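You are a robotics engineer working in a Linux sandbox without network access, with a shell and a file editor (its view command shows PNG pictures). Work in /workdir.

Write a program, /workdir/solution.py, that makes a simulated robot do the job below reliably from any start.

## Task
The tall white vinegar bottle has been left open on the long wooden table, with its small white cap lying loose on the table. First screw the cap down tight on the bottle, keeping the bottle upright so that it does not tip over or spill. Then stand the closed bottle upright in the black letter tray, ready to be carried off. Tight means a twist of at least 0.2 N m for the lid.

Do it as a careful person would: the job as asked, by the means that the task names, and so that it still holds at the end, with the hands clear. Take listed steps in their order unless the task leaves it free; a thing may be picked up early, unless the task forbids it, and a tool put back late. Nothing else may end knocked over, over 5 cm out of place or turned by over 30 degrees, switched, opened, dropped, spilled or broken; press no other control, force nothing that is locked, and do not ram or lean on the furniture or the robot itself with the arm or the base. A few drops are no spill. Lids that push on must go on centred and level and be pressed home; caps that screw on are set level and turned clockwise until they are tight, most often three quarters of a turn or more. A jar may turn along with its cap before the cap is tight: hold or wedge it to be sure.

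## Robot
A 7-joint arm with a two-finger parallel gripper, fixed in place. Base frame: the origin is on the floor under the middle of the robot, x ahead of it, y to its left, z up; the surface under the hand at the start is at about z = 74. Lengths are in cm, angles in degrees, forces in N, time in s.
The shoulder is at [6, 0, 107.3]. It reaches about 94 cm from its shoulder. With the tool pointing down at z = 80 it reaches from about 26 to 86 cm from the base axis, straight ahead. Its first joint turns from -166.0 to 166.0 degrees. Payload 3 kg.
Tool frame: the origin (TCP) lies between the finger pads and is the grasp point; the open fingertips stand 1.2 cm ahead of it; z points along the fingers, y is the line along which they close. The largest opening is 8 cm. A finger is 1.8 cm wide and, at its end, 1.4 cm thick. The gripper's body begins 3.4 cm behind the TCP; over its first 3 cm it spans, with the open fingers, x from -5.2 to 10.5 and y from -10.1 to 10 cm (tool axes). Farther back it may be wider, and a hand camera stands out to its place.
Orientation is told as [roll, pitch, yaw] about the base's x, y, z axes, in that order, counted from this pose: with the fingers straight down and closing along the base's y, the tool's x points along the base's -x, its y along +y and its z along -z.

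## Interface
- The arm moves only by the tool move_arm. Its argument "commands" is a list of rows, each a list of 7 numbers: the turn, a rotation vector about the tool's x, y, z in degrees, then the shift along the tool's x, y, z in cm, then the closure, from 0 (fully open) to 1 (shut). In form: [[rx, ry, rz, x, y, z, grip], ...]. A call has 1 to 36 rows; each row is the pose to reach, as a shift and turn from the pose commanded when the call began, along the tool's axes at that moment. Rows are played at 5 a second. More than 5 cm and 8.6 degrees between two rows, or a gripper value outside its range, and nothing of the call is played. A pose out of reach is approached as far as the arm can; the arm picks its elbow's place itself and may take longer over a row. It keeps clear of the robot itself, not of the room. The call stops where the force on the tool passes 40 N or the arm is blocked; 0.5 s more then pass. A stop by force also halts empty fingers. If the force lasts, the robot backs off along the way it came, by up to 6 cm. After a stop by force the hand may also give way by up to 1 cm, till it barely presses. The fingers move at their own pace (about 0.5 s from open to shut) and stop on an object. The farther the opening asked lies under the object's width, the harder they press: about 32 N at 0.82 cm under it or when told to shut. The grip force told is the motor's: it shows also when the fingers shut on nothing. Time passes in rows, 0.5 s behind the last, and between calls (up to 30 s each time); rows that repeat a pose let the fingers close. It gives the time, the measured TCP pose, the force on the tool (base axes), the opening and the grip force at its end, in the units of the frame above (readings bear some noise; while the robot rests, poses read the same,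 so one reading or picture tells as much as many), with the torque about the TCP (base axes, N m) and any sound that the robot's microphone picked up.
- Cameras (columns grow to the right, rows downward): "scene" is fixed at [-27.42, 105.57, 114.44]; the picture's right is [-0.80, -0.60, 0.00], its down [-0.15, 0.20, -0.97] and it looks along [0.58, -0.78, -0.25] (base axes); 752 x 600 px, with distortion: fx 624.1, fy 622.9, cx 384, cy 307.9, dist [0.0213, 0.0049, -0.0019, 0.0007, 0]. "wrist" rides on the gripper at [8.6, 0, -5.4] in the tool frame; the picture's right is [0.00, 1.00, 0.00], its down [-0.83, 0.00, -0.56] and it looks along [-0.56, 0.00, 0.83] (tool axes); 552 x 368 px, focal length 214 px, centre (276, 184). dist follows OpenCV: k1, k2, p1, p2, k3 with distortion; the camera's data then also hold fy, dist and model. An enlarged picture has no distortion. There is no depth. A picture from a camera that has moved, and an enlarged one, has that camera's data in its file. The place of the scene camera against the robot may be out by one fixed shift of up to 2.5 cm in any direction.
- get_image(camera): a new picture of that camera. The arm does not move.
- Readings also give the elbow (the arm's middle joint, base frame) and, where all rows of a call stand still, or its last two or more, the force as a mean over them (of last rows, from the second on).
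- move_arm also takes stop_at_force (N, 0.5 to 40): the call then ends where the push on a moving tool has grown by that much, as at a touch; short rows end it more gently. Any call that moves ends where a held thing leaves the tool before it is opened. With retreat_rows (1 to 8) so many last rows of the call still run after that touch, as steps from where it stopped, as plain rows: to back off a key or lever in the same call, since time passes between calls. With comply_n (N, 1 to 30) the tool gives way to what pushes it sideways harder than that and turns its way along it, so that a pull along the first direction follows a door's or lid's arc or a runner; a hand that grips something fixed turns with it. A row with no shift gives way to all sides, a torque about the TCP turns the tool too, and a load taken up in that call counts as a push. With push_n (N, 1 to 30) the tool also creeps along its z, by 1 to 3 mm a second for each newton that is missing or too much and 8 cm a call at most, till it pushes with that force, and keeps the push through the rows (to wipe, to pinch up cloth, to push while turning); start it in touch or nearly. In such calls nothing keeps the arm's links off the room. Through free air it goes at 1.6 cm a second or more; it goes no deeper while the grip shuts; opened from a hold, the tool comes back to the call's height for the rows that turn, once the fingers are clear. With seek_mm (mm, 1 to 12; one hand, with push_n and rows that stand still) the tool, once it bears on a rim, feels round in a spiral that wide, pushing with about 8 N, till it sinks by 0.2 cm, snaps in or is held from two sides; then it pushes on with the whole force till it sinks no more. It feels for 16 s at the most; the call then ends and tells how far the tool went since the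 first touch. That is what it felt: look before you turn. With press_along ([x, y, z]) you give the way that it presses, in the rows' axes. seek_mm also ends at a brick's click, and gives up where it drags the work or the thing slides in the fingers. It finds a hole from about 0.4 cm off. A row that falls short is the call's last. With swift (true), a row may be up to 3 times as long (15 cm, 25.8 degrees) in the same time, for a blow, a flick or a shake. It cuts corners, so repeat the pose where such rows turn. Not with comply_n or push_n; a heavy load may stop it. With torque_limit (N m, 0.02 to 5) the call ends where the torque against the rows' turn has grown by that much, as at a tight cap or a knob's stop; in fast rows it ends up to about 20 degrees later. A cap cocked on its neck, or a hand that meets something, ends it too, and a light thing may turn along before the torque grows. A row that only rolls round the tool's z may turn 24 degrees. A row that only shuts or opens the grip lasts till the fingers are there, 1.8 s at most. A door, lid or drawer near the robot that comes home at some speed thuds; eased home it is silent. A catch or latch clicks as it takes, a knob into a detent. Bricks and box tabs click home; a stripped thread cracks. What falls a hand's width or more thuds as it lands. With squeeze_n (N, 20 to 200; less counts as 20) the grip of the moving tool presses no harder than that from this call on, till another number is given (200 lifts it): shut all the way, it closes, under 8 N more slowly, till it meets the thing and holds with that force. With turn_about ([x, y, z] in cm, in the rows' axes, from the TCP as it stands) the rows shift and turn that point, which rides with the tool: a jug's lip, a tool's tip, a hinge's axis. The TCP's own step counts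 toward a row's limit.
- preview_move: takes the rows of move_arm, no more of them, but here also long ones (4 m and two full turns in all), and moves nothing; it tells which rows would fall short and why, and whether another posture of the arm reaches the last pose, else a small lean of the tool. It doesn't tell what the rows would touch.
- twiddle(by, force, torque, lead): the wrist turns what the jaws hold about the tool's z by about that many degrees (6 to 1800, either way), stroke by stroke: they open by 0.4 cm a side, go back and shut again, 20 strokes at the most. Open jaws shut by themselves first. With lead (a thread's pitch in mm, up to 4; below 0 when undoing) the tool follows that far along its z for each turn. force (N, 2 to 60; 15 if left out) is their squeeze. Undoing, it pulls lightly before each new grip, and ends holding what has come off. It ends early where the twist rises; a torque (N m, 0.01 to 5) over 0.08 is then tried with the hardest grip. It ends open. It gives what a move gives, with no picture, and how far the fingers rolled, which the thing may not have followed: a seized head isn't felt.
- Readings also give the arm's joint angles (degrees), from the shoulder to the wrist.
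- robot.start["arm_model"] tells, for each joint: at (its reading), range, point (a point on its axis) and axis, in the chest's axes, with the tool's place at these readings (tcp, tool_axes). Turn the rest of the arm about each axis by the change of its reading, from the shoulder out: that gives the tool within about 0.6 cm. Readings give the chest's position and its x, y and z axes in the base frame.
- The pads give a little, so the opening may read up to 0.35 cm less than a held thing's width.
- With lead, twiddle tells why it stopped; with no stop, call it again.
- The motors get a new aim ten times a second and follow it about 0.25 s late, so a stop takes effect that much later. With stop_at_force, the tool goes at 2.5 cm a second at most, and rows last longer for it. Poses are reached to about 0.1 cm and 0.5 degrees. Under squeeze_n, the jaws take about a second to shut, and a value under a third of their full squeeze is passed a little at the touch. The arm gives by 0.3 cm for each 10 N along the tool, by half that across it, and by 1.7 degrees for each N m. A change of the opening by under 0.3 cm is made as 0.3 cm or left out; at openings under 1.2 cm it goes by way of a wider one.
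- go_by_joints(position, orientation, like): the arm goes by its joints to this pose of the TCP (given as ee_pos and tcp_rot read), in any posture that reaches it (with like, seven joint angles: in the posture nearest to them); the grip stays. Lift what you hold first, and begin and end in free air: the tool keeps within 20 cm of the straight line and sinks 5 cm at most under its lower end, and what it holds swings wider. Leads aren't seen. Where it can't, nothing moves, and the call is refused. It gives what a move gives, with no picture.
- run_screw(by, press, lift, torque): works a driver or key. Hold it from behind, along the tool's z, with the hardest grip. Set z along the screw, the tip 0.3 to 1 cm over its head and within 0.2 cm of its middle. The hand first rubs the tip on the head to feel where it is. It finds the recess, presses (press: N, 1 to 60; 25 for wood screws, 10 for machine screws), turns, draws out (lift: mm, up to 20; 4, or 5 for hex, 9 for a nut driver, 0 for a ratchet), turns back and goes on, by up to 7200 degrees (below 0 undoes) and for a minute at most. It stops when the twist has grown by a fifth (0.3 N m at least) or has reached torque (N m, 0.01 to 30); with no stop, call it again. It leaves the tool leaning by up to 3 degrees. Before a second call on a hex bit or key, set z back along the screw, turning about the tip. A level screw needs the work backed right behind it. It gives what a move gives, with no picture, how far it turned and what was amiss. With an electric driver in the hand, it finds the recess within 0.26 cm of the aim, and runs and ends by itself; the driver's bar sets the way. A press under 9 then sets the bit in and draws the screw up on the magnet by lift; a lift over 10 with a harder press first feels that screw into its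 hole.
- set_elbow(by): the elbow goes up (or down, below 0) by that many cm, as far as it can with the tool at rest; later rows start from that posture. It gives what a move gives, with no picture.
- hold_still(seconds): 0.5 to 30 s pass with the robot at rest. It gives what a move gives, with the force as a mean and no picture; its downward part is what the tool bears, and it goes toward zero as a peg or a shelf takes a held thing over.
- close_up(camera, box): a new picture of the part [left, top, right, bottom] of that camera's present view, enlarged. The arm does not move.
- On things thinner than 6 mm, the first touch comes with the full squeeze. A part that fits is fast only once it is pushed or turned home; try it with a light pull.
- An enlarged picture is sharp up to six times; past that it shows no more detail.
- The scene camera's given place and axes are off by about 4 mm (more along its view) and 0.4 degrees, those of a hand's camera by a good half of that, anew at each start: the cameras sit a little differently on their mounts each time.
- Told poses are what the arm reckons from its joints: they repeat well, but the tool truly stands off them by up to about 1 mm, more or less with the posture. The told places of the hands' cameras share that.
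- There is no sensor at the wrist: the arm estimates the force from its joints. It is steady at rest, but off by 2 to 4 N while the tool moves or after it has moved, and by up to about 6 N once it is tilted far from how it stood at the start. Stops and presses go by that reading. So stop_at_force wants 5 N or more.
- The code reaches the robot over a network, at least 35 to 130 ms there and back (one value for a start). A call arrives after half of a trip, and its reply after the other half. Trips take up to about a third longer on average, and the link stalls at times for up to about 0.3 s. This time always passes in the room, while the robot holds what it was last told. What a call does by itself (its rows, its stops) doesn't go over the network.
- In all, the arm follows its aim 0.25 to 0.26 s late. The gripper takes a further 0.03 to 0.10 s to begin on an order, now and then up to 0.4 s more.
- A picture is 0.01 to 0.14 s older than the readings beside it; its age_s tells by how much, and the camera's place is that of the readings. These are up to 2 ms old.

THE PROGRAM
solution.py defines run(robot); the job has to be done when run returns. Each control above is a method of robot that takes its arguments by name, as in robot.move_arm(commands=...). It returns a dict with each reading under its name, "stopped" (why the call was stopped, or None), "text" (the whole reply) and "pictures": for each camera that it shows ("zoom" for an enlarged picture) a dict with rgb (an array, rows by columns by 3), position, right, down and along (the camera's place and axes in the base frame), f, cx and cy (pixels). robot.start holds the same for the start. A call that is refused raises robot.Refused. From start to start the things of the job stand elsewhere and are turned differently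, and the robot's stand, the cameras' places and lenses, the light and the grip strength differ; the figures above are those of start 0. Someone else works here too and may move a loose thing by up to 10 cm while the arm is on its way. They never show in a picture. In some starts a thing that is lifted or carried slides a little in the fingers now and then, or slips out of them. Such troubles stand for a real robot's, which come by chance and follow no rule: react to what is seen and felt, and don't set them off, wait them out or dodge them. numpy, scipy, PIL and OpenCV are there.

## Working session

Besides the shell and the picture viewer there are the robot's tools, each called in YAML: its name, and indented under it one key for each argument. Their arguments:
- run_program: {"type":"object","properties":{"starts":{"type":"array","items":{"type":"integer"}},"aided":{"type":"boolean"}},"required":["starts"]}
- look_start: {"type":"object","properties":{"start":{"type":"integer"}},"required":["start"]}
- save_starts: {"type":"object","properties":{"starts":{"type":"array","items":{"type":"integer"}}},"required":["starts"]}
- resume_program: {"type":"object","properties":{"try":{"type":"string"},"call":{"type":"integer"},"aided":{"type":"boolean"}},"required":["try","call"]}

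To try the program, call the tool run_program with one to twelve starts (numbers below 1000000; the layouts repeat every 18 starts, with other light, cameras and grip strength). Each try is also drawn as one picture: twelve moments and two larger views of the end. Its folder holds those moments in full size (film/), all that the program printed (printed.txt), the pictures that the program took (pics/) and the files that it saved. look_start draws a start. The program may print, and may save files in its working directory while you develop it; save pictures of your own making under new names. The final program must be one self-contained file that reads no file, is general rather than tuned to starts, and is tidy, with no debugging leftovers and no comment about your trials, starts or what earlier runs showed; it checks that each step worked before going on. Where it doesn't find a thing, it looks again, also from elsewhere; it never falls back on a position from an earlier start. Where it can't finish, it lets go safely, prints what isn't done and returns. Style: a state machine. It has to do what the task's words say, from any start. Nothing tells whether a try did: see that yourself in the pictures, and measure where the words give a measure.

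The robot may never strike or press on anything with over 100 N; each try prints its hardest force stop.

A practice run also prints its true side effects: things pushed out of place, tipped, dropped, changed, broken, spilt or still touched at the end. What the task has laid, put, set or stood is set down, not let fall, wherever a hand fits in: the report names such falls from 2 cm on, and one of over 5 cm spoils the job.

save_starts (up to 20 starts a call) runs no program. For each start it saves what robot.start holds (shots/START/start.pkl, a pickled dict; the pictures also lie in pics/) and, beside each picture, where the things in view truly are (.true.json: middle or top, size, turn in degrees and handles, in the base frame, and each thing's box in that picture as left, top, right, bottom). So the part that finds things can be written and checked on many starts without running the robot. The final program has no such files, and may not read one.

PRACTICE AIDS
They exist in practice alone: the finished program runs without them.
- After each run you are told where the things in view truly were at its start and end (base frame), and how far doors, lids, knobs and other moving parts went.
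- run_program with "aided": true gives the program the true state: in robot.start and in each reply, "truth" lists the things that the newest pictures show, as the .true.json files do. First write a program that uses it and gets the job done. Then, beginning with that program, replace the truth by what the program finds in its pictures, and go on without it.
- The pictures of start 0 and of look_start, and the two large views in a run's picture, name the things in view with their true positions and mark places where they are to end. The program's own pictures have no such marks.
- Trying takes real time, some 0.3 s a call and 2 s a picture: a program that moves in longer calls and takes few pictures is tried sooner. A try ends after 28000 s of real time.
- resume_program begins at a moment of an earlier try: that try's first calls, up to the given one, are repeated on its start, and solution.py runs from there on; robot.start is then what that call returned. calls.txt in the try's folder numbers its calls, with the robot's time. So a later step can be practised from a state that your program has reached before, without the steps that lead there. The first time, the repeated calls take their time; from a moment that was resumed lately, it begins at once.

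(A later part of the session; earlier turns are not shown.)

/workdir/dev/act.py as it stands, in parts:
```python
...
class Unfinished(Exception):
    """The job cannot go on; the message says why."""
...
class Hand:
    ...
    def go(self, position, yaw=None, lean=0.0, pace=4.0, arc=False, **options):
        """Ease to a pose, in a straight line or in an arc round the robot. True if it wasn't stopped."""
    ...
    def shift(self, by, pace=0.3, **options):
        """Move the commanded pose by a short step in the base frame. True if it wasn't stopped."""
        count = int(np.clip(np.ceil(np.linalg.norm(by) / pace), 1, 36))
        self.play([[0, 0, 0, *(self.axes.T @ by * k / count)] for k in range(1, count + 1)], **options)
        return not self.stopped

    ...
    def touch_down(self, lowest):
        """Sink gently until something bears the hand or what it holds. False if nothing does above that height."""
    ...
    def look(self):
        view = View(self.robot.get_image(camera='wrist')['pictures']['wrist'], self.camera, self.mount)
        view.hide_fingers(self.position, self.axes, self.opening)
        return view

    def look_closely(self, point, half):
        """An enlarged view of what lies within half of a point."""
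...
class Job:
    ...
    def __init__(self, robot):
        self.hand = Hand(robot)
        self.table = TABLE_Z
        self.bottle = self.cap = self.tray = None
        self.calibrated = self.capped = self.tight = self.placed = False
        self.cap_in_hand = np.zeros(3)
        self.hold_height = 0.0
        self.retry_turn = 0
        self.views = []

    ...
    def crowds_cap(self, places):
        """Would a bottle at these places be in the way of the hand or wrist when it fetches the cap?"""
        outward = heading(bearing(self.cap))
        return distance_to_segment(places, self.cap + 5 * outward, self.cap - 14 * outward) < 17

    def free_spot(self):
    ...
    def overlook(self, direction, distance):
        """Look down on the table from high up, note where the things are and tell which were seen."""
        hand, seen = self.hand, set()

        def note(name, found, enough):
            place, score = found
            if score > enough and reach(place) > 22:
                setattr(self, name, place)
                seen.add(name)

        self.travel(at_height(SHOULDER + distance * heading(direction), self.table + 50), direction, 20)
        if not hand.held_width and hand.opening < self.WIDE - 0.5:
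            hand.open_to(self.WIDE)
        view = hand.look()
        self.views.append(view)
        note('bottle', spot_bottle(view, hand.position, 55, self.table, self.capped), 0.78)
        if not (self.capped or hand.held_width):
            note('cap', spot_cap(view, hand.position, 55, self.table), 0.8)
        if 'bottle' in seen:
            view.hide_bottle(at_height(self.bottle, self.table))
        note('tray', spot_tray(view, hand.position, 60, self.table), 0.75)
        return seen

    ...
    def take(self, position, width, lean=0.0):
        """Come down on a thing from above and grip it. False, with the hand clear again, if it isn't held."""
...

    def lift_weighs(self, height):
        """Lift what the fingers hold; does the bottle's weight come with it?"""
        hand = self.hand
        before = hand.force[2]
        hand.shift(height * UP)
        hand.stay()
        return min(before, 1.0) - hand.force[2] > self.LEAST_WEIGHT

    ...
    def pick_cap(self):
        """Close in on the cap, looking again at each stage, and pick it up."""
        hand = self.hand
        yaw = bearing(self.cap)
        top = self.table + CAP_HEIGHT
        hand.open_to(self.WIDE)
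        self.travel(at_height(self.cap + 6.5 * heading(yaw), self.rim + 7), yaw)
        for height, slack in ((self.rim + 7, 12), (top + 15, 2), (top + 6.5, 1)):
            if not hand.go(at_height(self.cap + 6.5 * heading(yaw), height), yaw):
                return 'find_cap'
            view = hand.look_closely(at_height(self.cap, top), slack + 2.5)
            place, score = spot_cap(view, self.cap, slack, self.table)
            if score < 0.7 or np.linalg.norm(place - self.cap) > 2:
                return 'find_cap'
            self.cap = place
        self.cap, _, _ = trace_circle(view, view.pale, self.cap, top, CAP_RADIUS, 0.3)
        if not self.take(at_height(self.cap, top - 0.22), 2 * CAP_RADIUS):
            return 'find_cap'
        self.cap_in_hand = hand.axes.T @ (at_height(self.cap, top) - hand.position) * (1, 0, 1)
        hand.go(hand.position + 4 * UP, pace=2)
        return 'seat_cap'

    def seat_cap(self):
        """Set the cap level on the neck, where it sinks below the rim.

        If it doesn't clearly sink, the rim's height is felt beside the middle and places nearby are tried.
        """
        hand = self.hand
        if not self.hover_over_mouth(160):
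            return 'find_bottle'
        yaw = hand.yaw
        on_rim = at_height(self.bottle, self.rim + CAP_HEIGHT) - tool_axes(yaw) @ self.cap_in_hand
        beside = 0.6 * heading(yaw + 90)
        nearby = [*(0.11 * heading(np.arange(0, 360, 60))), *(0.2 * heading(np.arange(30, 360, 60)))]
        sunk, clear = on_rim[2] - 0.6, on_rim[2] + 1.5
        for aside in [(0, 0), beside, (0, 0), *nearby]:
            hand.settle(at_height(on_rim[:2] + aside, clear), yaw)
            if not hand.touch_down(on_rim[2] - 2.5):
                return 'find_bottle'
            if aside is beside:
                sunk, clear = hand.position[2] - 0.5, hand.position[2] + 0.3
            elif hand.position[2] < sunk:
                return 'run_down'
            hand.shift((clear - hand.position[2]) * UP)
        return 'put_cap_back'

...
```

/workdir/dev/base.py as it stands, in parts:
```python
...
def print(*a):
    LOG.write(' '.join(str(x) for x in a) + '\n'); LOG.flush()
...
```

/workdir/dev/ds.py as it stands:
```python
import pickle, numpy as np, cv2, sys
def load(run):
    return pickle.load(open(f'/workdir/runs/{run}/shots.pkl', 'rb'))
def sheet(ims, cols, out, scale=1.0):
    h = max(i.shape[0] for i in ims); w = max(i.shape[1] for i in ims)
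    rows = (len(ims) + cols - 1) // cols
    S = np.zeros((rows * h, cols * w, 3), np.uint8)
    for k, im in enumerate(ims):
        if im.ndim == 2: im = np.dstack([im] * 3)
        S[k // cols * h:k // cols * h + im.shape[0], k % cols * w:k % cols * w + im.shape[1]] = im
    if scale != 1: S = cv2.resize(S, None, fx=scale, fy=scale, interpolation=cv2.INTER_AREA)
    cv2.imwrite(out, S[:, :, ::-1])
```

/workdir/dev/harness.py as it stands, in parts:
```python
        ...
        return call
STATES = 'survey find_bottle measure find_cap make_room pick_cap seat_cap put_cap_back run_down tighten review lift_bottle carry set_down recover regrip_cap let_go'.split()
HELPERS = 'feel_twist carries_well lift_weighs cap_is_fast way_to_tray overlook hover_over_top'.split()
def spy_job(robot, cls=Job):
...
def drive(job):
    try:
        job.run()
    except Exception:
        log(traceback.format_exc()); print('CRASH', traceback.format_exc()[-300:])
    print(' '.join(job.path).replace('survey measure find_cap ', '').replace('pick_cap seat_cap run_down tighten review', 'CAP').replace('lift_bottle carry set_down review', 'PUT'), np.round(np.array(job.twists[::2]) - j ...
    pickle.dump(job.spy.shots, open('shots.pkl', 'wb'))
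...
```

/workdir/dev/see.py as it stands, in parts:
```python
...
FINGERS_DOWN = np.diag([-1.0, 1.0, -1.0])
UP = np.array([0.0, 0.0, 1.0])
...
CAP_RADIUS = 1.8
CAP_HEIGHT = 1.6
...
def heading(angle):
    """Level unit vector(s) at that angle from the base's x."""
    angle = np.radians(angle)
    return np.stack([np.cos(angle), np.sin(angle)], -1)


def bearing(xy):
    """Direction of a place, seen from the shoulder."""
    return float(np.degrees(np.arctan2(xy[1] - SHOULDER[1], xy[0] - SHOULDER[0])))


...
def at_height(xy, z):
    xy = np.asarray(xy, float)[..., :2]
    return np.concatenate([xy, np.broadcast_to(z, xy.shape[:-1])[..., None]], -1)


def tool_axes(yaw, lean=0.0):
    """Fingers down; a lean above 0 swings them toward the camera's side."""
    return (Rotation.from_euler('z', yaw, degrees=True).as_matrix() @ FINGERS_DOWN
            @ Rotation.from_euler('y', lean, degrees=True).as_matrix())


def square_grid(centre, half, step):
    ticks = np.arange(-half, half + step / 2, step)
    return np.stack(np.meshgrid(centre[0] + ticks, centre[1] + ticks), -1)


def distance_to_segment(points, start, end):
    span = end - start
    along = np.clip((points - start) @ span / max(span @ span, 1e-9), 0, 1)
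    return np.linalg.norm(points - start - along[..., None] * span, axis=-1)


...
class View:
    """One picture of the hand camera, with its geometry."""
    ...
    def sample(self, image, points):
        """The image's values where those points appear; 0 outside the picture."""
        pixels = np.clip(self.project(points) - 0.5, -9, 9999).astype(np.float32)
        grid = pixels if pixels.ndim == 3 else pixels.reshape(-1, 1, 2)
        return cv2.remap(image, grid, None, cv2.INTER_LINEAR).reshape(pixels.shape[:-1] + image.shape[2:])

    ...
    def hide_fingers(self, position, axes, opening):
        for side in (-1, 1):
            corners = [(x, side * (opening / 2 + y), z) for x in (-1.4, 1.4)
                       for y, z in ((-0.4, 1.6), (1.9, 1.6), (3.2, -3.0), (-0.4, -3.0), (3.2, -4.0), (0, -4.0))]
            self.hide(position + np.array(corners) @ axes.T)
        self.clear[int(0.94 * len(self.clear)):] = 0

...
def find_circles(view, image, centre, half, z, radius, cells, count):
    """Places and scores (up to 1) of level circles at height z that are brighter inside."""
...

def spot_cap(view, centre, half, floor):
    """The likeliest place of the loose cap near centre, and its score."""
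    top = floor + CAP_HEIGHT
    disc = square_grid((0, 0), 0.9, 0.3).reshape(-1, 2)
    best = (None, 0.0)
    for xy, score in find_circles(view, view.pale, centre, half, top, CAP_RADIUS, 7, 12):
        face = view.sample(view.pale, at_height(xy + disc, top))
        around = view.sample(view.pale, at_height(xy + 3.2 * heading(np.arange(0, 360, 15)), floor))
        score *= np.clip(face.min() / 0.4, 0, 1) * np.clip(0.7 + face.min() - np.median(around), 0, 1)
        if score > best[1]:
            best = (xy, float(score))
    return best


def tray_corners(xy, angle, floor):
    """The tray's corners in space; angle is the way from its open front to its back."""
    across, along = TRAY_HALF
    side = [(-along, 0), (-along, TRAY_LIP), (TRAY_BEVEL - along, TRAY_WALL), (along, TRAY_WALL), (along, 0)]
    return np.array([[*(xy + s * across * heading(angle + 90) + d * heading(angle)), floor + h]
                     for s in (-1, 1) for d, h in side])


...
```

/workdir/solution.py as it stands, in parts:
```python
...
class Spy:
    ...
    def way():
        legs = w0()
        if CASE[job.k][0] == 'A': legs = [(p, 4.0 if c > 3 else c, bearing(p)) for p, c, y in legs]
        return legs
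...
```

run_program:
  starts: [0,3,12,7,9,13,16]
  aided: true

```text
start 0: the program ran to its end; ended at 275 s after 168 calls; force stops 0; side effects: none; picture: runs/023_start0/film.png
truly, at the start (base frame, cm): white vinegar bottle middle [12.3, 34.1, 86.6], turned -58.0 degrees; outgoing tray middle [14.3, 64.5, 77.0], turned -45.0 degrees; lid middle [43.1, 17.7, 74.8], turned -45.0 degrees; contract middle [55.3, 27.0, 74.2], turned 43.0 degrees
truly, at the end (base frame, cm): white vinegar bottle middle [12.8, 62.3, 87.0], turned -117.0 degrees; outgoing tray middle [14.4, 64.7, 77.0], turned -45.0 degrees; lid middle [12.8, 62.3, 99.2], turned -168.0 degrees
0 ('B', -20)
CAP lift_bottle set_down review lift_bottle carry recover review PUT PUT [0.25]

start 3: the program ran to its end; ended at 233 s after 142 calls; force stops 0; side effects: none; picture: runs/023_start3/film.png
truly, at the start (base frame, cm): white vinegar bottle middle [27.6, 30.5, 86.6], turned -51.0 degrees; outgoing tray middle [33.8, 77.3, 77.0], turned -51.0 degrees
truly, at the end (base frame, cm): white vinegar bottle middle [33.3, 75.5, 87.0], turned -96.0 degrees; outgoing tray middle [33.8, 77.3, 77.0], turned -51.0 degrees; lid middle [33.3, 75.5, 99.2], turned -169.0 degrees
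truly, parts that move: label printer power button slides from 0 (shut) to 2 (open) mm: -0 at the start, -0 to -0 on the way, -0 at the end; label printer print button slides from 0 (shut) to 2 (open) mm: -0 at the start, -0 to -0 on the way, -0 at the end
3 ('B', -17.5)
CAP PUT PUT [0.25]

start 12: the program ran to its end; ended at 217 s after 134 calls; force stops 0; side effects: none; picture: runs/023_start12/film.png
truly, at the start (base frame, cm): white vinegar bottle middle [26.4, 44.8, 86.6], turned 28.0 degrees; outgoing tray middle [22.0, 84.0, 77.0], turned -45.0 degrees; lid middle [46.7, 28.3, 74.8], turned -45.0 degrees
truly, at the end (base frame, cm): white vinegar bottle middle [22.2, 78.5, 87.0], turned -12.0 degrees; outgoing tray middle [22.0, 84.0, 77.0], turned -45.0 degrees; lid middle [22.2, 78.5, 99.2], turned -164.0 degrees
12 ('B', -14.2)
CAP lift_bottle carry recover review PUT [0.34]

start 7: the program ran to its end; ended at 303 s after 171 calls; force stops 0; side effects: none; picture: runs/023_start7/film.png
truly, at the start (base frame, cm): white vinegar bottle middle [68.4, 27.7, 86.6], turned -64.0 degrees; outgoing tray middle [36.0, 79.2, 77.0], turned -45.0 degrees
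truly, at the end (base frame, cm): white vinegar bottle middle [35.7, 74.4, 87.0], turned -71.0 degrees; outgoing tray middle [36.0, 79.2, 77.0], turned -45.0 degrees; lid middle [35.7, 74.4, 99.2], turned -163.0 degrees
truly, parts that move: label printer power button slides from 0 (shut) to 2 (open) mm: -0 at the start, -0 to -0 on the way, -0 at the end; label printer print button slides from 0 (shut) to 2 (open) mm: -0 at the start, -0 to -0 on the way, -0 at the end
7 ('B', -19)
make_room find_cap CAP PUT PUT [0.27]

start 9: the program ran to its end; ended at 109 s after 62 calls; force stops 0; side effects: none; picture: runs/023_start9/film.png
truly, at the start (base frame, cm): white vinegar bottle middle [18.0, 33.5, 86.6], turned 36.0 degrees; outgoing tray middle [16.6, 73.9, 77.0], turned -45.0 degrees
truly, at the end (base frame, cm): white vinegar bottle middle [18.0, 33.5, 86.6], turned 36.0 degrees; outgoing tray middle [16.6, 73.9, 77.0], turned -45.0 degrees
9 ('A', -20)
Stopping: cannot see the cap.
Not done: the cap is not known to be screwed down tight.
Not done: the bottle is not known to stand in the tray.
pick_cap seat_cap recover find_cap let_go []

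start 13: the program ran to its end; ended at 248 s after 152 calls; force stops 0; side effects: vinegar tipped; picture: runs/023_start13/film.png
truly, at the start (base frame, cm): white vinegar bottle middle [17.0, 37.8, 86.6], turned -177.0 degrees; outgoing tray middle [17.7, 75.0, 77.0], turned -45.0 degrees; lid middle [43.1, 24.7, 74.8], turned -45.0 degrees
truly, at the end (base frame, cm): white vinegar bottle middle [14.9, 77.6, 78.4], turned -42.0 degrees; outgoing tray middle [17.8, 75.0, 77.0], turned -45.0 degrees
13 ('A', -17.5)
Stopping: cannot see the bottle.
Not done: the bottle is not known to stand in the tray.
CAP lift_bottle carry recover review let_go [0.27]

start 16: the program ran to its end; ended at 215 s after 132 calls; force stops 0; side effects: vinegar tipped; vinegar was dropped, not set down; picture: runs/023_start16/film.png
truly, at the start (base frame, cm): white vinegar bottle middle [24.7, 34.3, 86.6], turned 29.0 degrees; outgoing tray middle [19.0, 76.2, 77.0], turned -45.0 degrees; lid middle [46.7, 28.3, 74.8], turned -45.0 degrees
truly, at the end (base frame, cm): white vinegar bottle middle [23.6, 76.4, 78.4], turned -36.0 degrees; outgoing tray middle [18.9, 76.2, 77.0], turned -45.0 degrees
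16 ('A', -14.2)
Stopping: cannot see the bottle.
Not done: the bottle is not known to stand in the tray.
CAP lift_bottle carry recover review let_go [0.34]
```

```bash
cd /workdir/dev && sed -n '/STATE pick_cap/,$p' ../runs/023_start9/log.txt | cut -c1-260 | sed -n '9,50p'; ls ../runs/023_start9 ../runs/023_start9/pics | head -60 | tr '\n' ' '
```

```text
  23 close_up  B[18.0, 33.5, 86.6] y36 t0 L[43.1, 24.8, 74.8] y-45 t0 T[16.6, 73.9, 77.0] y-45 t0 rel -81
  24 t=40.1 n=4  p=[43.24, 24.75, 78.39] r=[0.1, 0.0, 33.7] F=[-0.6, -0.6, 0.3] Mz=0.11 o=6.49 g=0.0 q7=-13.8 
  25 t=41.9 n=6  p=[43.2, 24.85, 75.49] r=[-0.4, -0.1, 33.7] F=[-0.7, -0.8, 1.0] Mz=0.0 o=6.49 g=0.1 q7=-15.2 
  26 t=43.1 n=3  p=[43.19, 24.74, 75.48] r=[0.1, 0.1, 33.7] F=[-2.4, -0.5, 0.6] Mz=-0.04 o=6.49 g=0.0 q7=-15.9 
  27 t=44.3 n=3  p=[43.25, 24.82, 75.58] r=[0.1, 0.1, 33.7] F=[-1.2, -0.2, 0.5] Mz=-0.01 o=6.49 g=0.1 q7=-15.8 
  28 t=45.5 n=3  p=[43.12, 24.77, 75.45] r=[0.1, 0.1, 33.7] F=[-1.5, -0.2, 1.1] Mz=-0.15 o=6.49 g=0.1 q7=-15.9 
  29 t=46.9 n=3  p=[43.12, 24.77, 75.45] r=[0.1, 0.1, 33.7] F=[-1.5, -0.4, 0.8] Mz=-0.16 o=3.43 g=40.8 q7=-15.9 
  30 t=48.6 n=5  p=[43.1, 24.78, 79.43] r=[-0.3, -0.1, 33.8] F=[-1.3, -0.8, 0.3] Mz=-0.21 o=3.43 g=40.8 q7=-13.0 
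  END pick_cap -> seat_cap bottle [17.91 33.48] cap [43.19 24.79] tray [16.44 73.43 45.43] table 74.13
STATE seat_cap
  31 t=49.8 n=11  p=[43.07, 24.75, 84.64] r=[0.2, -0.1, 33.7] F=[-0.6, 0.3, -0.7] Mz=-0.1 o=0.0 g=28.6 q7=-6.7 stopped in row 3: the held thing left the tool; the commanded pose is now the measured one
STATE recover
  32 t=51.4 n=3  p=[43.09, 24.75, 84.64] r=[0.2, -0.1, 33.7] F=[-0.5, 0.4, -0.4] Mz=-0.1 o=6.51 g=0.1 q7=-6.8 
  33 t=54.4 n=12 {'stop_at_force': 7} p=[43.07, 24.76, 88.11] r=[0.2, -0.1, 33.7] F=[-1.7, -0.7, -0.4] Mz=-0.19 o=6.51 g=0.0 q7=-2.3 
  END recover -> find_cap bottle [17.91 33.48] cap [43.19 24.79] tray [16.44 73.43 45.43] table 74.13
STATE find_cap
  34 t=56.6 n=8  p=[43.07, 24.72, 105.48] r=[0.2, -0.1, 33.7] F=[-1.8, 0.1, -0.4] Mz=-0.16 o=6.51 g=0.0 q7=6.2 
  35 t=59.0 n=9  p=[36.48, 20.51, 124.14] r=[-0.4, 19.8, 33.7] F=[-1.5, 0.2, 1.6] Mz=-0.3 o=6.51 g=0.0 q7=6.7 
  36 get_image  B[18.0, 33.5, 86.6] y36 t0 T[16.6, 73.9, 77.0] y-45 t0
  HELP overlook {'tray', 'bottle'}
  37 t=61.0 n=3  p=[39.28, 22.11, 124.08] r=[0.1, 20.1, 33.6] F=[-2.2, -0.4, -0.3] Mz=-0.01 o=6.51 g=0.1 q7=4.6 
  38 get_image  B[18.0, 33.5, 86.6] y36 t0 T[16.6, 73.9, 77.0] y-45 t0
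  HELP overlook {'tray', 'bottle'}
  39 t=63.9 n=8  p=[52.6, 31.04, 124.12] r=[0.1, 20.1, 33.6] F=[-1.6, -0.4, 0.2] Mz=-0.22 o=6.51 g=0.0 q7=-4.1 
  40 get_image  B[18.0, 33.5, 86.6] y36 t0 T[16.6, 73.9, 77.0] y-45 t0
  HELP overlook {'tray'}
  41 t=67.6 n=12  p=[26.75, 34.17, 124.08] r=[0.1, 19.8, 58.6] F=[-1.9, 1.2, 0.2] Mz=-0.13 o=6.51 g=0.0 q7=2.4 
  42 get_image  B[18.0, 33.5, 86.6] y36 t0 T[16.6, 73.9, 77.0] y-45 t0
  HELP overlook {'tray', 'bottle'}
  43 t=70.5 n=8  p=[35.07, 47.9, 124.02] r=[-0.3, 20.4, 59.0] F=[-0.7, 0.1, 0.0] Mz=-0.05 o=6.51 g=0.0 q7=-2.1 
  44 get_image  B[18.0, 33.5, 86.6] y36 t0 T[16.6, 73.9, 77.0] y-45 t0
  HELP overlook {'tray', 'bottle'}
  45 t=76.0 n=21  p=[45.41, 6.02, 124.04] r=[0.1, 20.2, 8.7] F=[-1.0, -0.1, -1.5] Mz=-0.15 o=6.51 g=0.1 q7=7.8 
  46 get_image  B[18.0, 33.5, 86.6] y36 t0 T[16.6, 73.9, 77.0] y-45 t0
  HELP overlook {'bottle'}
  47 t=78.7 n=8  p=[61.41, 8.44, 124.12] r=[0.4, 19.9, 8.8] F=[-1.7, -0.3, 0.6] Mz=0.01 o=6.51 g=0.2 q7=-6.9 
  48 get_image  B[18.0, 33.5, 86.6] y36 t0 T[16.6, 73.9, 77.0] y-45 t0
  HELP overlook set()
  49 t=85.7 n=29  p=[10.41, 39.8, 123.95] r=[-0.3, 20.1, 83.3] F=[-2.1, -1.7, -0.4] Mz=-0.08 o=6.51 g=0.0 q7=0.2 
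  50 get_image  B[18.0, 33.5, 86.6] y36 t0 T[16.6, 73.9, 77.0] y-45 t0
  HELP overlook {'tray', 'bottle'}
  51 t=88.5 n=7  p=[12.18, 55.75, 124.01] r=[0.0, 20.4, 84.0] F=[-0.7, 0.8, 0.3] Mz=0.11 o=6.51 g=0.1 q7=0.3 
../runs/023_start9: calls.txt film film.png log.txt pics printed.txt shots.pkl solution.py  ../runs/023_start9/pics: 000_scene.json 000_scene.png 000_wrist.json 000_wrist.png 002_wrist.json 002_wrist.png 005_zoom.json 005_zoom.png 007_zoom.json 007_zoom.png 010_zoom.json 010_zoom.png 012_zoom.json 012_zoom.png 015_zoom.json 015_zoom.png 019_wrist.json 019_wrist.png 024_zoom.json 024_zoom.png 026_zoom.json 026_zoom.png 028_zoom.json 028_zoom.png 045_wrist.json 045_wrist.png 047_wrist.json 047_wrist.png 050_wrist.json 050_wrist.png 052_wrist.json 052_wrist.png 055_wrist.json 055_wrist.png 058_wrist.json 058_wrist.png 060_wrist.json 060_wrist.png 063_wrist.json 063_wrist.png 065_wrist.json 065_wrist.png 069_wrist.json 069_wrist.png 072_wrist.json 072_wrist.png 074_wrist.json 074_wrist.png 077_wrist.json 
```

View /workdir/runs/023_start9/film.png

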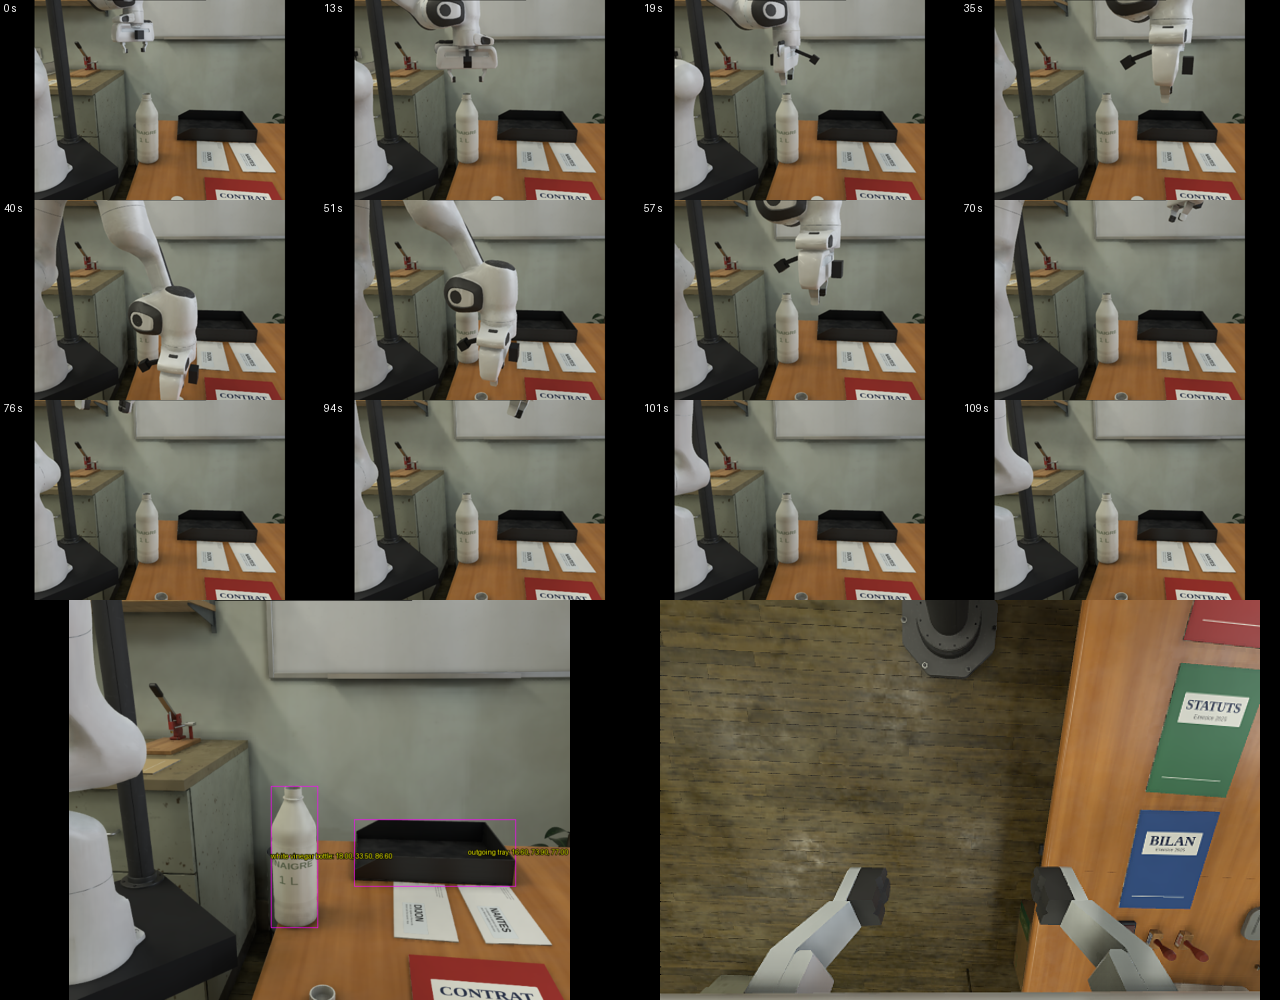

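```bash
cd /workdir/dev && cat resume.py; python3 - <<'EOF'
from ds import *
exec(open('see.py').read())
S={s['n']:s for s in load('023_start9')}
ims=[]
for n in (15,36,38,42,46):
    if n not in S: continue
    s=S[n]; v=View(s['pic'],s['told'],s['mount'])
    P=at_height(square_grid((42,24),12,0.08),75.6)
    ims.append(v.sample(v.rgb,P).astype(np.uint8))
    print(n,[(np.round(x,1),round(sc,2)) for x,sc in find_circles(v,v.pale,np.array([43,25.]),12,75.7,CAP_RADIUS,7,3)],spot_cap(v,np.array([43,25.]),12,74.13))
sheet(ims,5,'u1.png')
EOF
```

```text
def resumed(robot, closure):
    spy = Spy(robot)
    st = dict(robot.start)
    st['pictures'] = robot.get_image(camera='wrist')['pictures']
    spy.start = st; spy.last = st
    h = Hand(spy); h.closure = closure
    return spy, h
15 [(array([43.2, 24.7]), 0.95), (array([50.2, 34.5]), 0.56), (array([49.1, 24.2]), 0.32)] (array([43.21428571, 24.7       ]), 0.9499657154083252)
36 [(array([39.1, 22.4]), 0.9), (array([50.2, 34.5]), 0.6), (array([49.4, 23.9]), 0.32)] (array([39.1       , 22.38571429]), 0.7339683771133423)
38 [(array([39.1, 22.4]), 0.9), (array([50.2, 34.5]), 0.57), (array([49.4, 24.2]), 0.33)] (array([39.1       , 22.38571429]), 0.7434722185134888)
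42 [(array([39.1, 22.6]), 0.83), (array([49.9, 34.7]), 0.53), (array([48.9, 24.7]), 0.34)] (array([39.1       , 22.64285714]), 0.7099528312683105)
46 [(array([39.1, 22.4]), 0.86), (array([50.4, 34.2]), 0.59), (array([49.4, 23.9]), 0.31)] (array([39.1       , 22.38571429]), 0.6537184715270996)
```

View /workdir/dev/u1.png

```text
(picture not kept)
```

```bash
cd /workdir/dev && ls ../runs/023_start9/film; python3 - <<'EOF'
import cv2,glob
fs=sorted(glob.glob('/workdir/runs/023_start9/film/*'))
import numpy as np
a=[cv2.imread(f) for f in fs]
print(a[0].shape)
cv2.imwrite('u2.png',np.hstack([cv2.resize(a[2][0:330,220:520],None,fx=2,fy=2),cv2.resize(a[3][0:330,400:700],None,fx=2,fy=2)]))
EOF
```

```text
00_0s.png
01_13s.png
02_19s.png
03_35s.png
04_40s.png
05_51s.png
06_57s.png
07_70s.png
08_76s.png
09_94s.png
10_101s.png
11_109s.png
(400, 640, 3)
```

View /workdir/dev/u2.png

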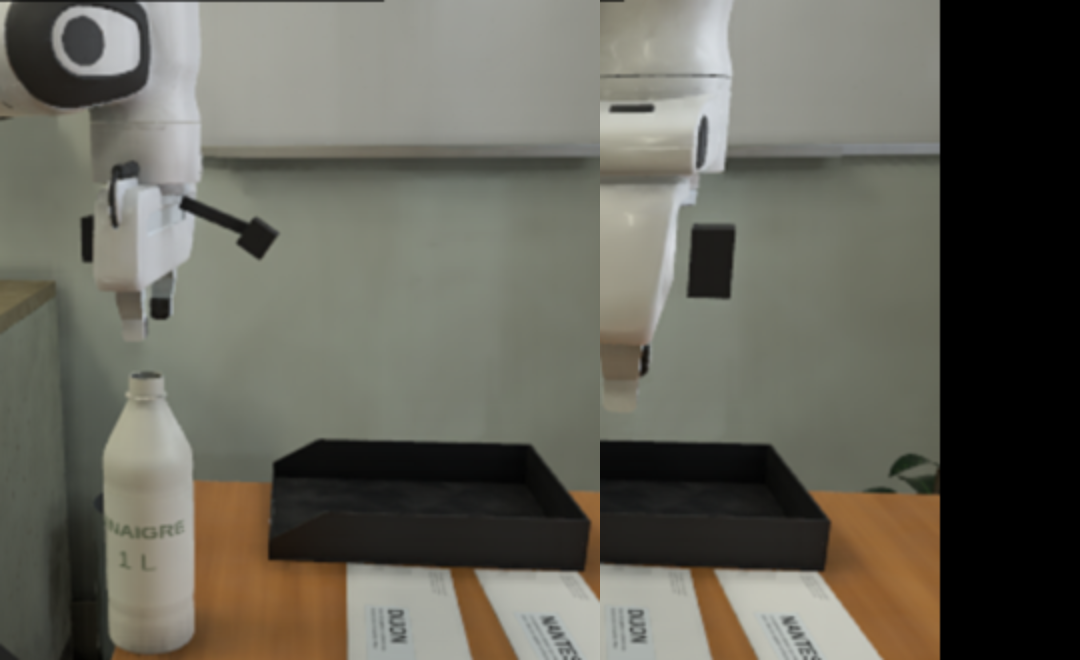

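```bash
cd /workdir/dev && cp act.py act_v5.py && cp see.py see_v3.py && python3 - <<'EOF'
s=open('see.py').read()
def rep(a,b):
    global s
    assert s.count(a)==1,(a,s.count(a))
    s=s.replace(a,b)
old=s[s.index("def spot_cap"):s.index("def tray_corners")]
rep(old,'''def cap_paleness(view, xy, floor):
    """How pale the face and the rim of a cap in that place look, and the table round it."""
    spokes = heading(np.arange(0, 360, 15))
    face, rim, around = (view.sample(view.pale, at_height(xy + radius * spokes, floor + height))
                         for radius, height in ((0.9, CAP_HEIGHT), (CAP_RADIUS - 0.1, CAP_HEIGHT), (3.2, 0.0)))
    return face.min(), np.median(rim), np.median(around)


def spot_cap(view, centre, half, floor):
    """The likeliest place of the loose cap, either way up, near centre, and its score."""
    best = (None, 0.0)
    for xy, score in find_circles(view, view.pale, centre, half, floor + CAP_HEIGHT, CAP_RADIUS, 7, 12):
        face, rim, around = cap_paleness(view, xy, floor)
        score *= np.clip(face / 0.25, 0, 1) * np.clip(0.7 + max(face, rim) - around, 0, 1)
        if score > best[1]:
            best = (xy, float(score))
    return best


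''')
open('see.py','w').write(s)
EOF
cat > m8.py <<'EOF'
import glob, os, numpy as np, sys, pickle, time
from ds import load
exec(open('see.py').read())
np.set_printoptions(precision=2,suppress=True,linewidth=200)
CAPS={0:(43,18),1:(43,25),2:(47,28),3:(54,21),4:(43,18),5:(50,18),6:(50,25),7:(54,21),8:(47,28),9:(43,25),10:(50,25),11:(54,21),12:(47,28),13:(43,25),14:(47,21),15:(50,25),16:(47,28),17:(47,21)}
good=[];bad=[];close=[]
for d in sorted(glob.glob('/workdir/runs/0*_start*')):
    run=os.path.basename(d)
    if int(run[:3])<19 or not os.path.exists(d+'/shots.pkl') or run=='022_start9': continue
    L=np.array(CAPS[int(run.split('start')[1])%18],float)
    for s in load(run):
        if s.get('told') is None: continue
        up=run=='023_start9' and s['n']>33
        if up: L=np.array([39.1,22.4])
        v=View(s['pic'],s['told'],s['mount']); pos=np.array(s['last']['ee_pos'])
        if s['name']=='get_image' and s['state'] in('survey','find_cap','make_room'):
            v.hide_fingers(pos,Rotation.from_euler('xyz', s['last']['tcp_rot'], degrees=True).as_matrix() @ FINGERS_DOWN,s['last']['opening'])
            for xy,sc in find_circles(v,v.pale,pos,55,s['table']+1.6,CAP_RADIUS,7,12):
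                f,r,a=cap_paleness(v,xy,s['table']); t=sc*np.clip(f/0.25,0,1)*np.clip(0.7+max(f,r)-a,0,1)
                if np.linalg.norm(xy-L)<2:
                    if up and sc>0.6: print('up',s['n'],np.array([sc,f,r,a,t]))
                    elif sc>0.6: good.append((t,f,r,a))
                else: bad.append((round(float(t),2),run,s['n'],xy.round(0),np.array([sc,f,r,a])))
        elif s['state']=='pick_cap' and pos[2]<85:
            p,sc=spot_cap(v,L,1.5,s['table']); close.append(cap_paleness(v,p,s['table']))
print(np.percentile(good,[0,1,5,50,100],axis=0).T)
for b in sorted(bad,key=lambda b:-b[0])[:6]: print(b)
close=np.array(close); print(np.percentile(close,[0,50,100],axis=0).T, np.percentile(close[:,0]/close[:,1],[0,50,100]))
EOF
python3 m8.py; sed -n 30,36p ../runs/023_start9/calls.txt
```

```text
up 36 [ 0.87  0.33  0.53 -0.06  0.87]
up 38 [ 0.87  0.33  0.53 -0.06  0.87]
up 40 [ 0.87  0.33  0.55 -0.06  0.87]
up 42 [ 0.84  0.35  0.56 -0.07  0.84]
up 44 [ 0.82  0.31  0.61 -0.06  0.82]
up 46 [ 0.86  0.32  0.56 -0.07  0.86]
up 48 [ 0.85  0.34  0.56 -0.07  0.85]
up 50 [ 0.81  0.23  0.64 -0.06  0.76]
up 52 [0.75 0.18 0.65 0.01 0.54]
up 55 [ 0.76  0.27  0.55 -0.07  0.76]
up 57 [ 0.8   0.3   0.61 -0.07  0.8 ]
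up 57 [ 0.62  0.25  0.17 -0.07  0.61]
up 59 [ 0.71  0.26  0.59 -0.    0.71]
[[ 0.52  0.63  0.86  0.96  0.96]
 [ 0.67  0.69  0.8   1.11  1.22]
 [ 0.23  0.53  0.63  0.89  1.11]
 [-0.07 -0.06 -0.02  0.03  0.62]]
(0.73, '022_start13', 19, array([12., 51.]), array([0.73, 1.08, 0.98, 0.75]))
(0.72, '019_start31', 2, array([19., 43.]), array([0.72, 1.14, 1.01, 0.16]))
(0.72, '019_start40', 51, array([28., 41.]), array([0.72, 1.07, 0.99, 0.68]))
(0.72, '019_start41', 42, array([89., 11.]), array([0.72, 1.26, 1.11, 0.79]))
(0.72, '020_start34', 8, array([25., 42.]), array([0.72, 1.17, 1.1 , 0.28]))
(0.72, '020_start46', 45, array([50., 18.]), array([0.72, 1.18, 1.15, 0.33]))
[[ 0.72  1.04  1.16]
 [ 0.64  1.    1.16]
 [-0.08  0.    0.05]] [0.93 1.04 1.23]
30 48.6 s move_arm
31 49.8 s move_arm
32 51.4 s move_arm
33 54.4 s move_arm
34 56.6 s move_arm
35 59.0 s move_arm
36 59.1 s get_image
```

```bash
cd /workdir/dev && python3 - <<'EOF'
s=open('act.py').read()
def rep(a,b):
    global s
    assert s.count(a)==1,(a,s.count(a))
    s=s.replace(a,b)
rep("spot_cap(view, hand.position, 55, self.table), 0.8)","spot_cap(view, hand.position, 55, self.table), 0.78)")
rep("self.calibrated = self.capped = self.tight = self.placed = False","self.calibrated = self.upturned = self.capped = self.tight = self.placed = False")
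rep("""        return distance_to_segment(places, self.cap + 5 * outward, self.cap - 14 * outward) < 17
""","""        ahead, behind = (20, 24) if self.upturned else (5, 14)
        return distance_to_segment(places, self.cap + ahead * outward, self.cap - behind * outward) < 17
""")
rep("""    def lift_weighs(self, height):""","""    def swing_cap(self, height, lean):
        \"\"\"Grip the cap, whose middle is that high, leaning far one way; set it down leaning the other way.\"\"\"
        hand, yaw = self.hand, bearing(self.cap)
        middle, in_hand, far = at_height(self.cap, self.table + height), np.array([-0.3, 0.0, 0.9]), 50
        grip = middle - tool_axes(yaw, far) @ in_hand
        if not (hand.go(grip + 5 * UP, yaw, far) and self.take(grip, 2 * CAP_RADIUS, far)):
            return False
        hand.shift(2 * UP)
        hand.go(at_height(self.cap, self.table + 3.5) - tool_axes(yaw, lean) @ in_hand, yaw, lean)
        hand.touch_down(self.table + 1)
        self.release()
        return True

    def lift_weighs(self, height):""")
rep("""        if not self.take(at_height(self.cap, top - 0.22), 2 * CAP_RADIUS):
""","""        face, rim, _ = cap_paleness(view, self.cap, self.table)
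        self.upturned = face < 0.75 * rim
        if self.upturned:
            return 'make_room' if self.crowds_cap(self.bottle) else 'turn_cap'
        if not self.take(at_height(self.cap, top - 0.22), 2 * CAP_RADIUS):
""")
rep("""    def seat_cap(self):""","""    def turn_cap(self):
        \"\"\"The cap lies open side up: stand it on its edge with one swing, and lay it over with a second.\"\"\"
        if self.swing_cap(CAP_HEIGHT / 2, -35):
            view = self.hand.look_closely(at_height(self.cap, self.table), 5)
            if spot_cap(view, self.cap, 3, self.table)[1] < 0.7:
                self.swing_cap(CAP_RADIUS, -25)
        self.upturned = False
        return 'find_cap'

    def seat_cap(self):""")
open('act.py','w').write(s)
EOF
sed -i "s/ pick_cap seat_cap put_cap_back/ pick_cap turn_cap seat_cap put_cap_back/" harness.py
python3 - <<'EOF'
import sys; sys.path.insert(0,'/workdir/dev')
from ds import load
s=load('023_start9')[-1]
open('/workdir/dev/res9.py','w').write(f'''

class Resumed:
    def __init__(s, robot):
        s.r = robot; s.start = dict(robot.start); s.start['pictures'] = robot.get_image(camera='wrist')['pictures']; s.Refused = robot.Refused
    def __getattr__(s, n): return getattr(s.r, n)
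def run(robot):
    job = spy_job(Resumed(robot))
    job.hand.mount = np.array({[float(x) for x in s['mount']]}); job.table = {float(s['table'])}; job.calibrated = True; job.hand.closure = 1 - 6.5 / 8
    job.cap = np.array([43.2, 24.8]); job.bottle = np.array([17.9, 33.5])
    job.survey = lambda: 'find_cap'
    r0 = job.release
    def release():
        job.hand.look(); r0()
    job.release = release
    def stop(): raise Unfinished('enough')
    job.seat_cap = stop
    drive(job)
''')
EOF
cat see.py act.py harness.py res9.py > ../solution.py
```

```text
(no output)
```

resume_program:
  try: "023_start9"
  call: 33
  aided: true

```text
start 9: the program ran to its end; ended at 163 s after 63 calls; force stops 1, the hardest at 40 N; side effects: none; picture: runs/024_start9/film.png
truly, at the start (base frame, cm): white vinegar bottle middle [18.0, 33.5, 86.6], turned 36.0 degrees; outgoing tray middle [16.6, 73.9, 77.0], turned -45.0 degrees
truly, at the end (base frame, cm): white vinegar bottle middle [18.0, 33.5, 86.6], turned 36.0 degrees; outgoing tray middle [16.6, 73.9, 77.0], turned -45.0 degrees; lid middle [39.6, 22.4, 74.8], turned -43.0 degrees; contract middle [57.6, 36.4, 74.2], turned 43.0 degrees
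Stopping: enough.
Not done: the cap is not known to be screwed down tight.
Not done: the bottle is not known to stand in the tray.
find_cap pick_cap turn_cap find_cap pick_cap let_go put_cap_back []
```

```bash
cd /workdir/dev && sed -n '/STATE pick_cap/,/STATE let_go/p' ../runs/024_start9/log.txt | cut -c1-230 | sed -n '6,46p'
```

```text
  8 t=66.9 n=7  p=[44.53, 25.86, 90.74] r=[-0.1, 0.3, 33.9] F=[-0.9, -0.7, -0.4] Mz=-0.18 o=6.51 g=0.0 q7=-0.7 
  9 close_up  B[18.0, 33.5, 86.6] y36 t0 L[39.1, 22.4, 74.8] y-72 t180 T[16.6, 73.9, 77.0] y-45 t0 rel -108
  10 t=68.7 n=5  p=[44.7, 25.9, 82.24] r=[0.1, 0.1, 34.0] F=[-1.7, -0.2, -0.7] Mz=-0.18 o=6.51 g=0.1 q7=-10.2 
  11 close_up  B[18.0, 33.5, 86.6] y36 t0 L[39.1, 22.4, 74.8] y-72 t180 T[16.6, 73.9, 77.0] y-45 t0 rel -108
  END pick_cap -> turn_cap bottle [17.98 33.33] cap [39.21 22.38] tray [16.46 73.23 45.36] table 74.13
STATE turn_cap
  12 t=71.6 n=11  p=[39.6, 22.72, 80.75] r=[-0.1, 49.7, 34.0] F=[-2.3, -0.4, 0.0] Mz=0.07 o=6.51 g=0.1 q7=-7.7 
  13 t=72.8 n=3  p=[39.68, 22.6, 78.5] r=[-0.3, 50.1, 33.9] F=[-2.3, -1.8, 1.7] Mz=0.07 o=6.51 g=0.1 q7=-8.0 
  14 t=74.6 n=6  p=[39.57, 22.69, 75.76] r=[-0.3, 50.1, 33.9] F=[-2.4, -2.0, 1.3] Mz=-0.05 o=6.51 g=0.0 q7=-8.2 
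  15 t=75.8 n=3  p=[39.66, 22.61, 75.78] r=[0.5, 50.2, 34.4] F=[-1.0, -0.2, 1.5] Mz=0.26 o=6.51 g=0.0 q7=-8.6 
  16 t=77.1 n=3  p=[39.64, 22.62, 75.7] r=[-0.1, 49.6, 34.0] F=[-2.0, -0.3, 0.2] Mz=-0.14 o=6.51 g=0.1 q7=-8.3 
  17 t=79.0 n=3  p=[39.64, 22.62, 75.69] r=[-0.1, 49.6, 34.0] F=[-1.8, -0.1, 0.2] Mz=-0.15 o=3.42 g=41.0 q7=-8.3 
  18 t=81.0 n=7  p=[39.67, 22.68, 77.71] r=[-0.1, 49.6, 34.0] F=[-0.4, -0.8, 1.0] Mz=-0.11 o=3.42 g=40.6 q7=-7.9 
  19 t=86.3 n=18  p=[38.56, 21.98, 78.15] r=[0.1, -34.6, 34.0] F=[0.0, -1.6, -0.3] Mz=-0.01 o=3.42 g=41.4 q7=-99.9 
  20 t=88.7 n=13 {'stop_at_force': 6} p=[38.55, 22.03, 76.49] r=[0.2, -34.6, 34.0] F=[-0.2, -0.4, 0.8] Mz=-0.03 o=3.42 g=41.1 q7=-100.3 stopped in row 9: the force on the tool passed its limit at 40 N (the readings are from after 
  21 t=89.7 n=6 {'stop_at_force': 6} p=[38.52, 21.99, 76.49] r=[0.2, -34.6, 34.0] F=[-0.7, -2.0, 1.1] Mz=-0.07 o=3.42 g=40.7 q7=-100.3 stopped in row 2: the force on the tool changed by as much as was asked; the commanded pose now
  22 get_image  B[18.0, 33.5, 86.6] y36 t0 L[39.2, 22.4, 75.9] y-57 t96 T[16.6, 73.9, 77.0] y-45 t0 rel -93
  23 t=91.3 n=3  p=[38.51, 21.99, 76.49] r=[0.1, -34.6, 34.0] F=[-0.8, -1.6, 0.9] Mz=-0.08 o=6.53 g=0.1 q7=-100.3 
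  24 t=94.3 n=12 {'stop_at_force': 7} p=[38.55, 21.99, 79.98] r=[0.1, -34.6, 34.0] F=[-0.2, -1.2, 0.2] Mz=-0.44 o=6.53 g=0.1 q7=-99.1 
  25 close_up  B[18.0, 33.5, 86.6] y36 t0 L[38.9, 22.4, 75.8] y-56 t90 T[16.6, 73.9, 77.0] y-45 t0 rel -92
  26 t=98.6 n=18  p=[39.65, 22.65, 81.78] r=[-0.3, 49.8, 33.6] F=[-0.6, -0.3, 0.4] Mz=-0.13 o=6.53 g=0.0 q7=-29.5 
  27 t=99.8 n=3  p=[39.6, 22.68, 79.48] r=[0.5, 50.0, 34.1] F=[-1.3, -0.3, 0.0] Mz=0.06 o=6.53 g=0.1 q7=-29.8 
  28 t=101.7 n=6  p=[39.67, 22.6, 76.74] r=[-0.5, 50.3, 33.4] F=[-1.5, -0.1, 1.4] Mz=-0.01 o=6.53 g=0.0 q7=-29.8 
  29 t=102.9 n=3  p=[39.57, 22.66, 76.78] r=[0.5, 49.9, 34.1] F=[-2.4, 1.7, -0.5] Mz=0.16 o=6.53 g=0.0 q7=-30.2 
  30 t=104.1 n=3  p=[39.62, 22.63, 76.66] r=[-0.3, 49.8, 33.6] F=[-0.9, -0.5, 0.0] Mz=-0.14 o=6.53 g=0.1 q7=-29.9 
  31 t=105.5 n=3  p=[39.64, 22.64, 76.75] r=[-0.3, 49.8, 33.6] F=[-1.9, -1.8, 0.5] Mz=-0.08 o=3.43 g=40.7 q7=-29.9 
  32 t=107.5 n=7  p=[39.62, 22.7, 78.71] r=[-0.3, 49.8, 33.6] F=[-1.0, 0.0, 0.5] Mz=-0.1 o=3.43 g=41.4 q7=-29.5 
  33 t=111.3 n=16  p=[38.74, 22.05, 78.29] r=[0.1, -24.6, 34.0] F=[-1.8, -0.5, 0.4] Mz=-0.28 o=3.43 g=41.3 q7=-94.8 
  34 t=114.1 n=13 {'stop_at_force': 6} p=[38.67, 22.03, 76.21] r=[0.0, -24.7, 34.0] F=[-2.2, 0.5, 1.0] Mz=-0.18 o=3.43 g=41.4 q7=-96.0 stopped in row 11: the force on the tool changed by as much as was asked; the commanded pose no
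  35 t=115.3 n=5 {'stop_at_force': 6} p=[38.68, 22.02, 76.19] r=[0.0, -24.7, 34.0] F=[-1.7, -1.2, 0.9] Mz=-0.11 o=3.43 g=41.2 q7=-96.0 stopped in row 3: the force on the tool changed by as much as was asked; the commanded pose now
  36 get_image  B[18.0, 33.5, 86.6] y36 t0 L[39.3, 22.4, 75.2] y-44 t15 T[16.6, 73.9, 77.0] y-45 t0 rel -80
  37 t=116.9 n=3  p=[38.68, 22.02, 76.19] r=[0.0, -24.7, 34.0] F=[-1.4, -1.0, 0.4] Mz=-0.1 o=6.54 g=0.0 q7=-96.0 
  38 t=119.9 n=12 {'stop_at_force': 7} p=[38.7, 21.97, 79.65] r=[0.0, -24.7, 34.0] F=[-1.5, 0.0, -0.9] Mz=-0.32 o=6.54 g=0.0 q7=-94.4 
  END turn_cap -> find_cap bottle [17.98 33.33] cap [39.21 22.38] tray [16.46 73.23 45.36] table 74.13
STATE find_cap
  39 t=124.7 n=11  p=[38.65, 21.86, 105.45] r=[0.4, -24.9, 33.9] F=[-0.9, -1.0, 0.5] Mz=-0.23 o=6.54 g=0.0 q7=-21.9 
  40 t=127.4 n=10  p=[34.16, 19.1, 124.19] r=[-0.2, 19.8, 34.0] F=[-2.1, -1.4, -0.2] Mz=0.0 o=6.54 g=0.0 q7=-11.1 
  41 get_image  B[18.0, 33.5, 86.6] y36 t0 T[16.6, 73.9, 77.0] y-45 t0
  HELP overlook {'cap', 'bottle', 'tray'}
  END find_cap -> pick_cap bottle [17.96 33.3 ] cap [39.46 22.6 ] tray [16.57 73.34 45.25] table 74.13
STATE pick_cap
```

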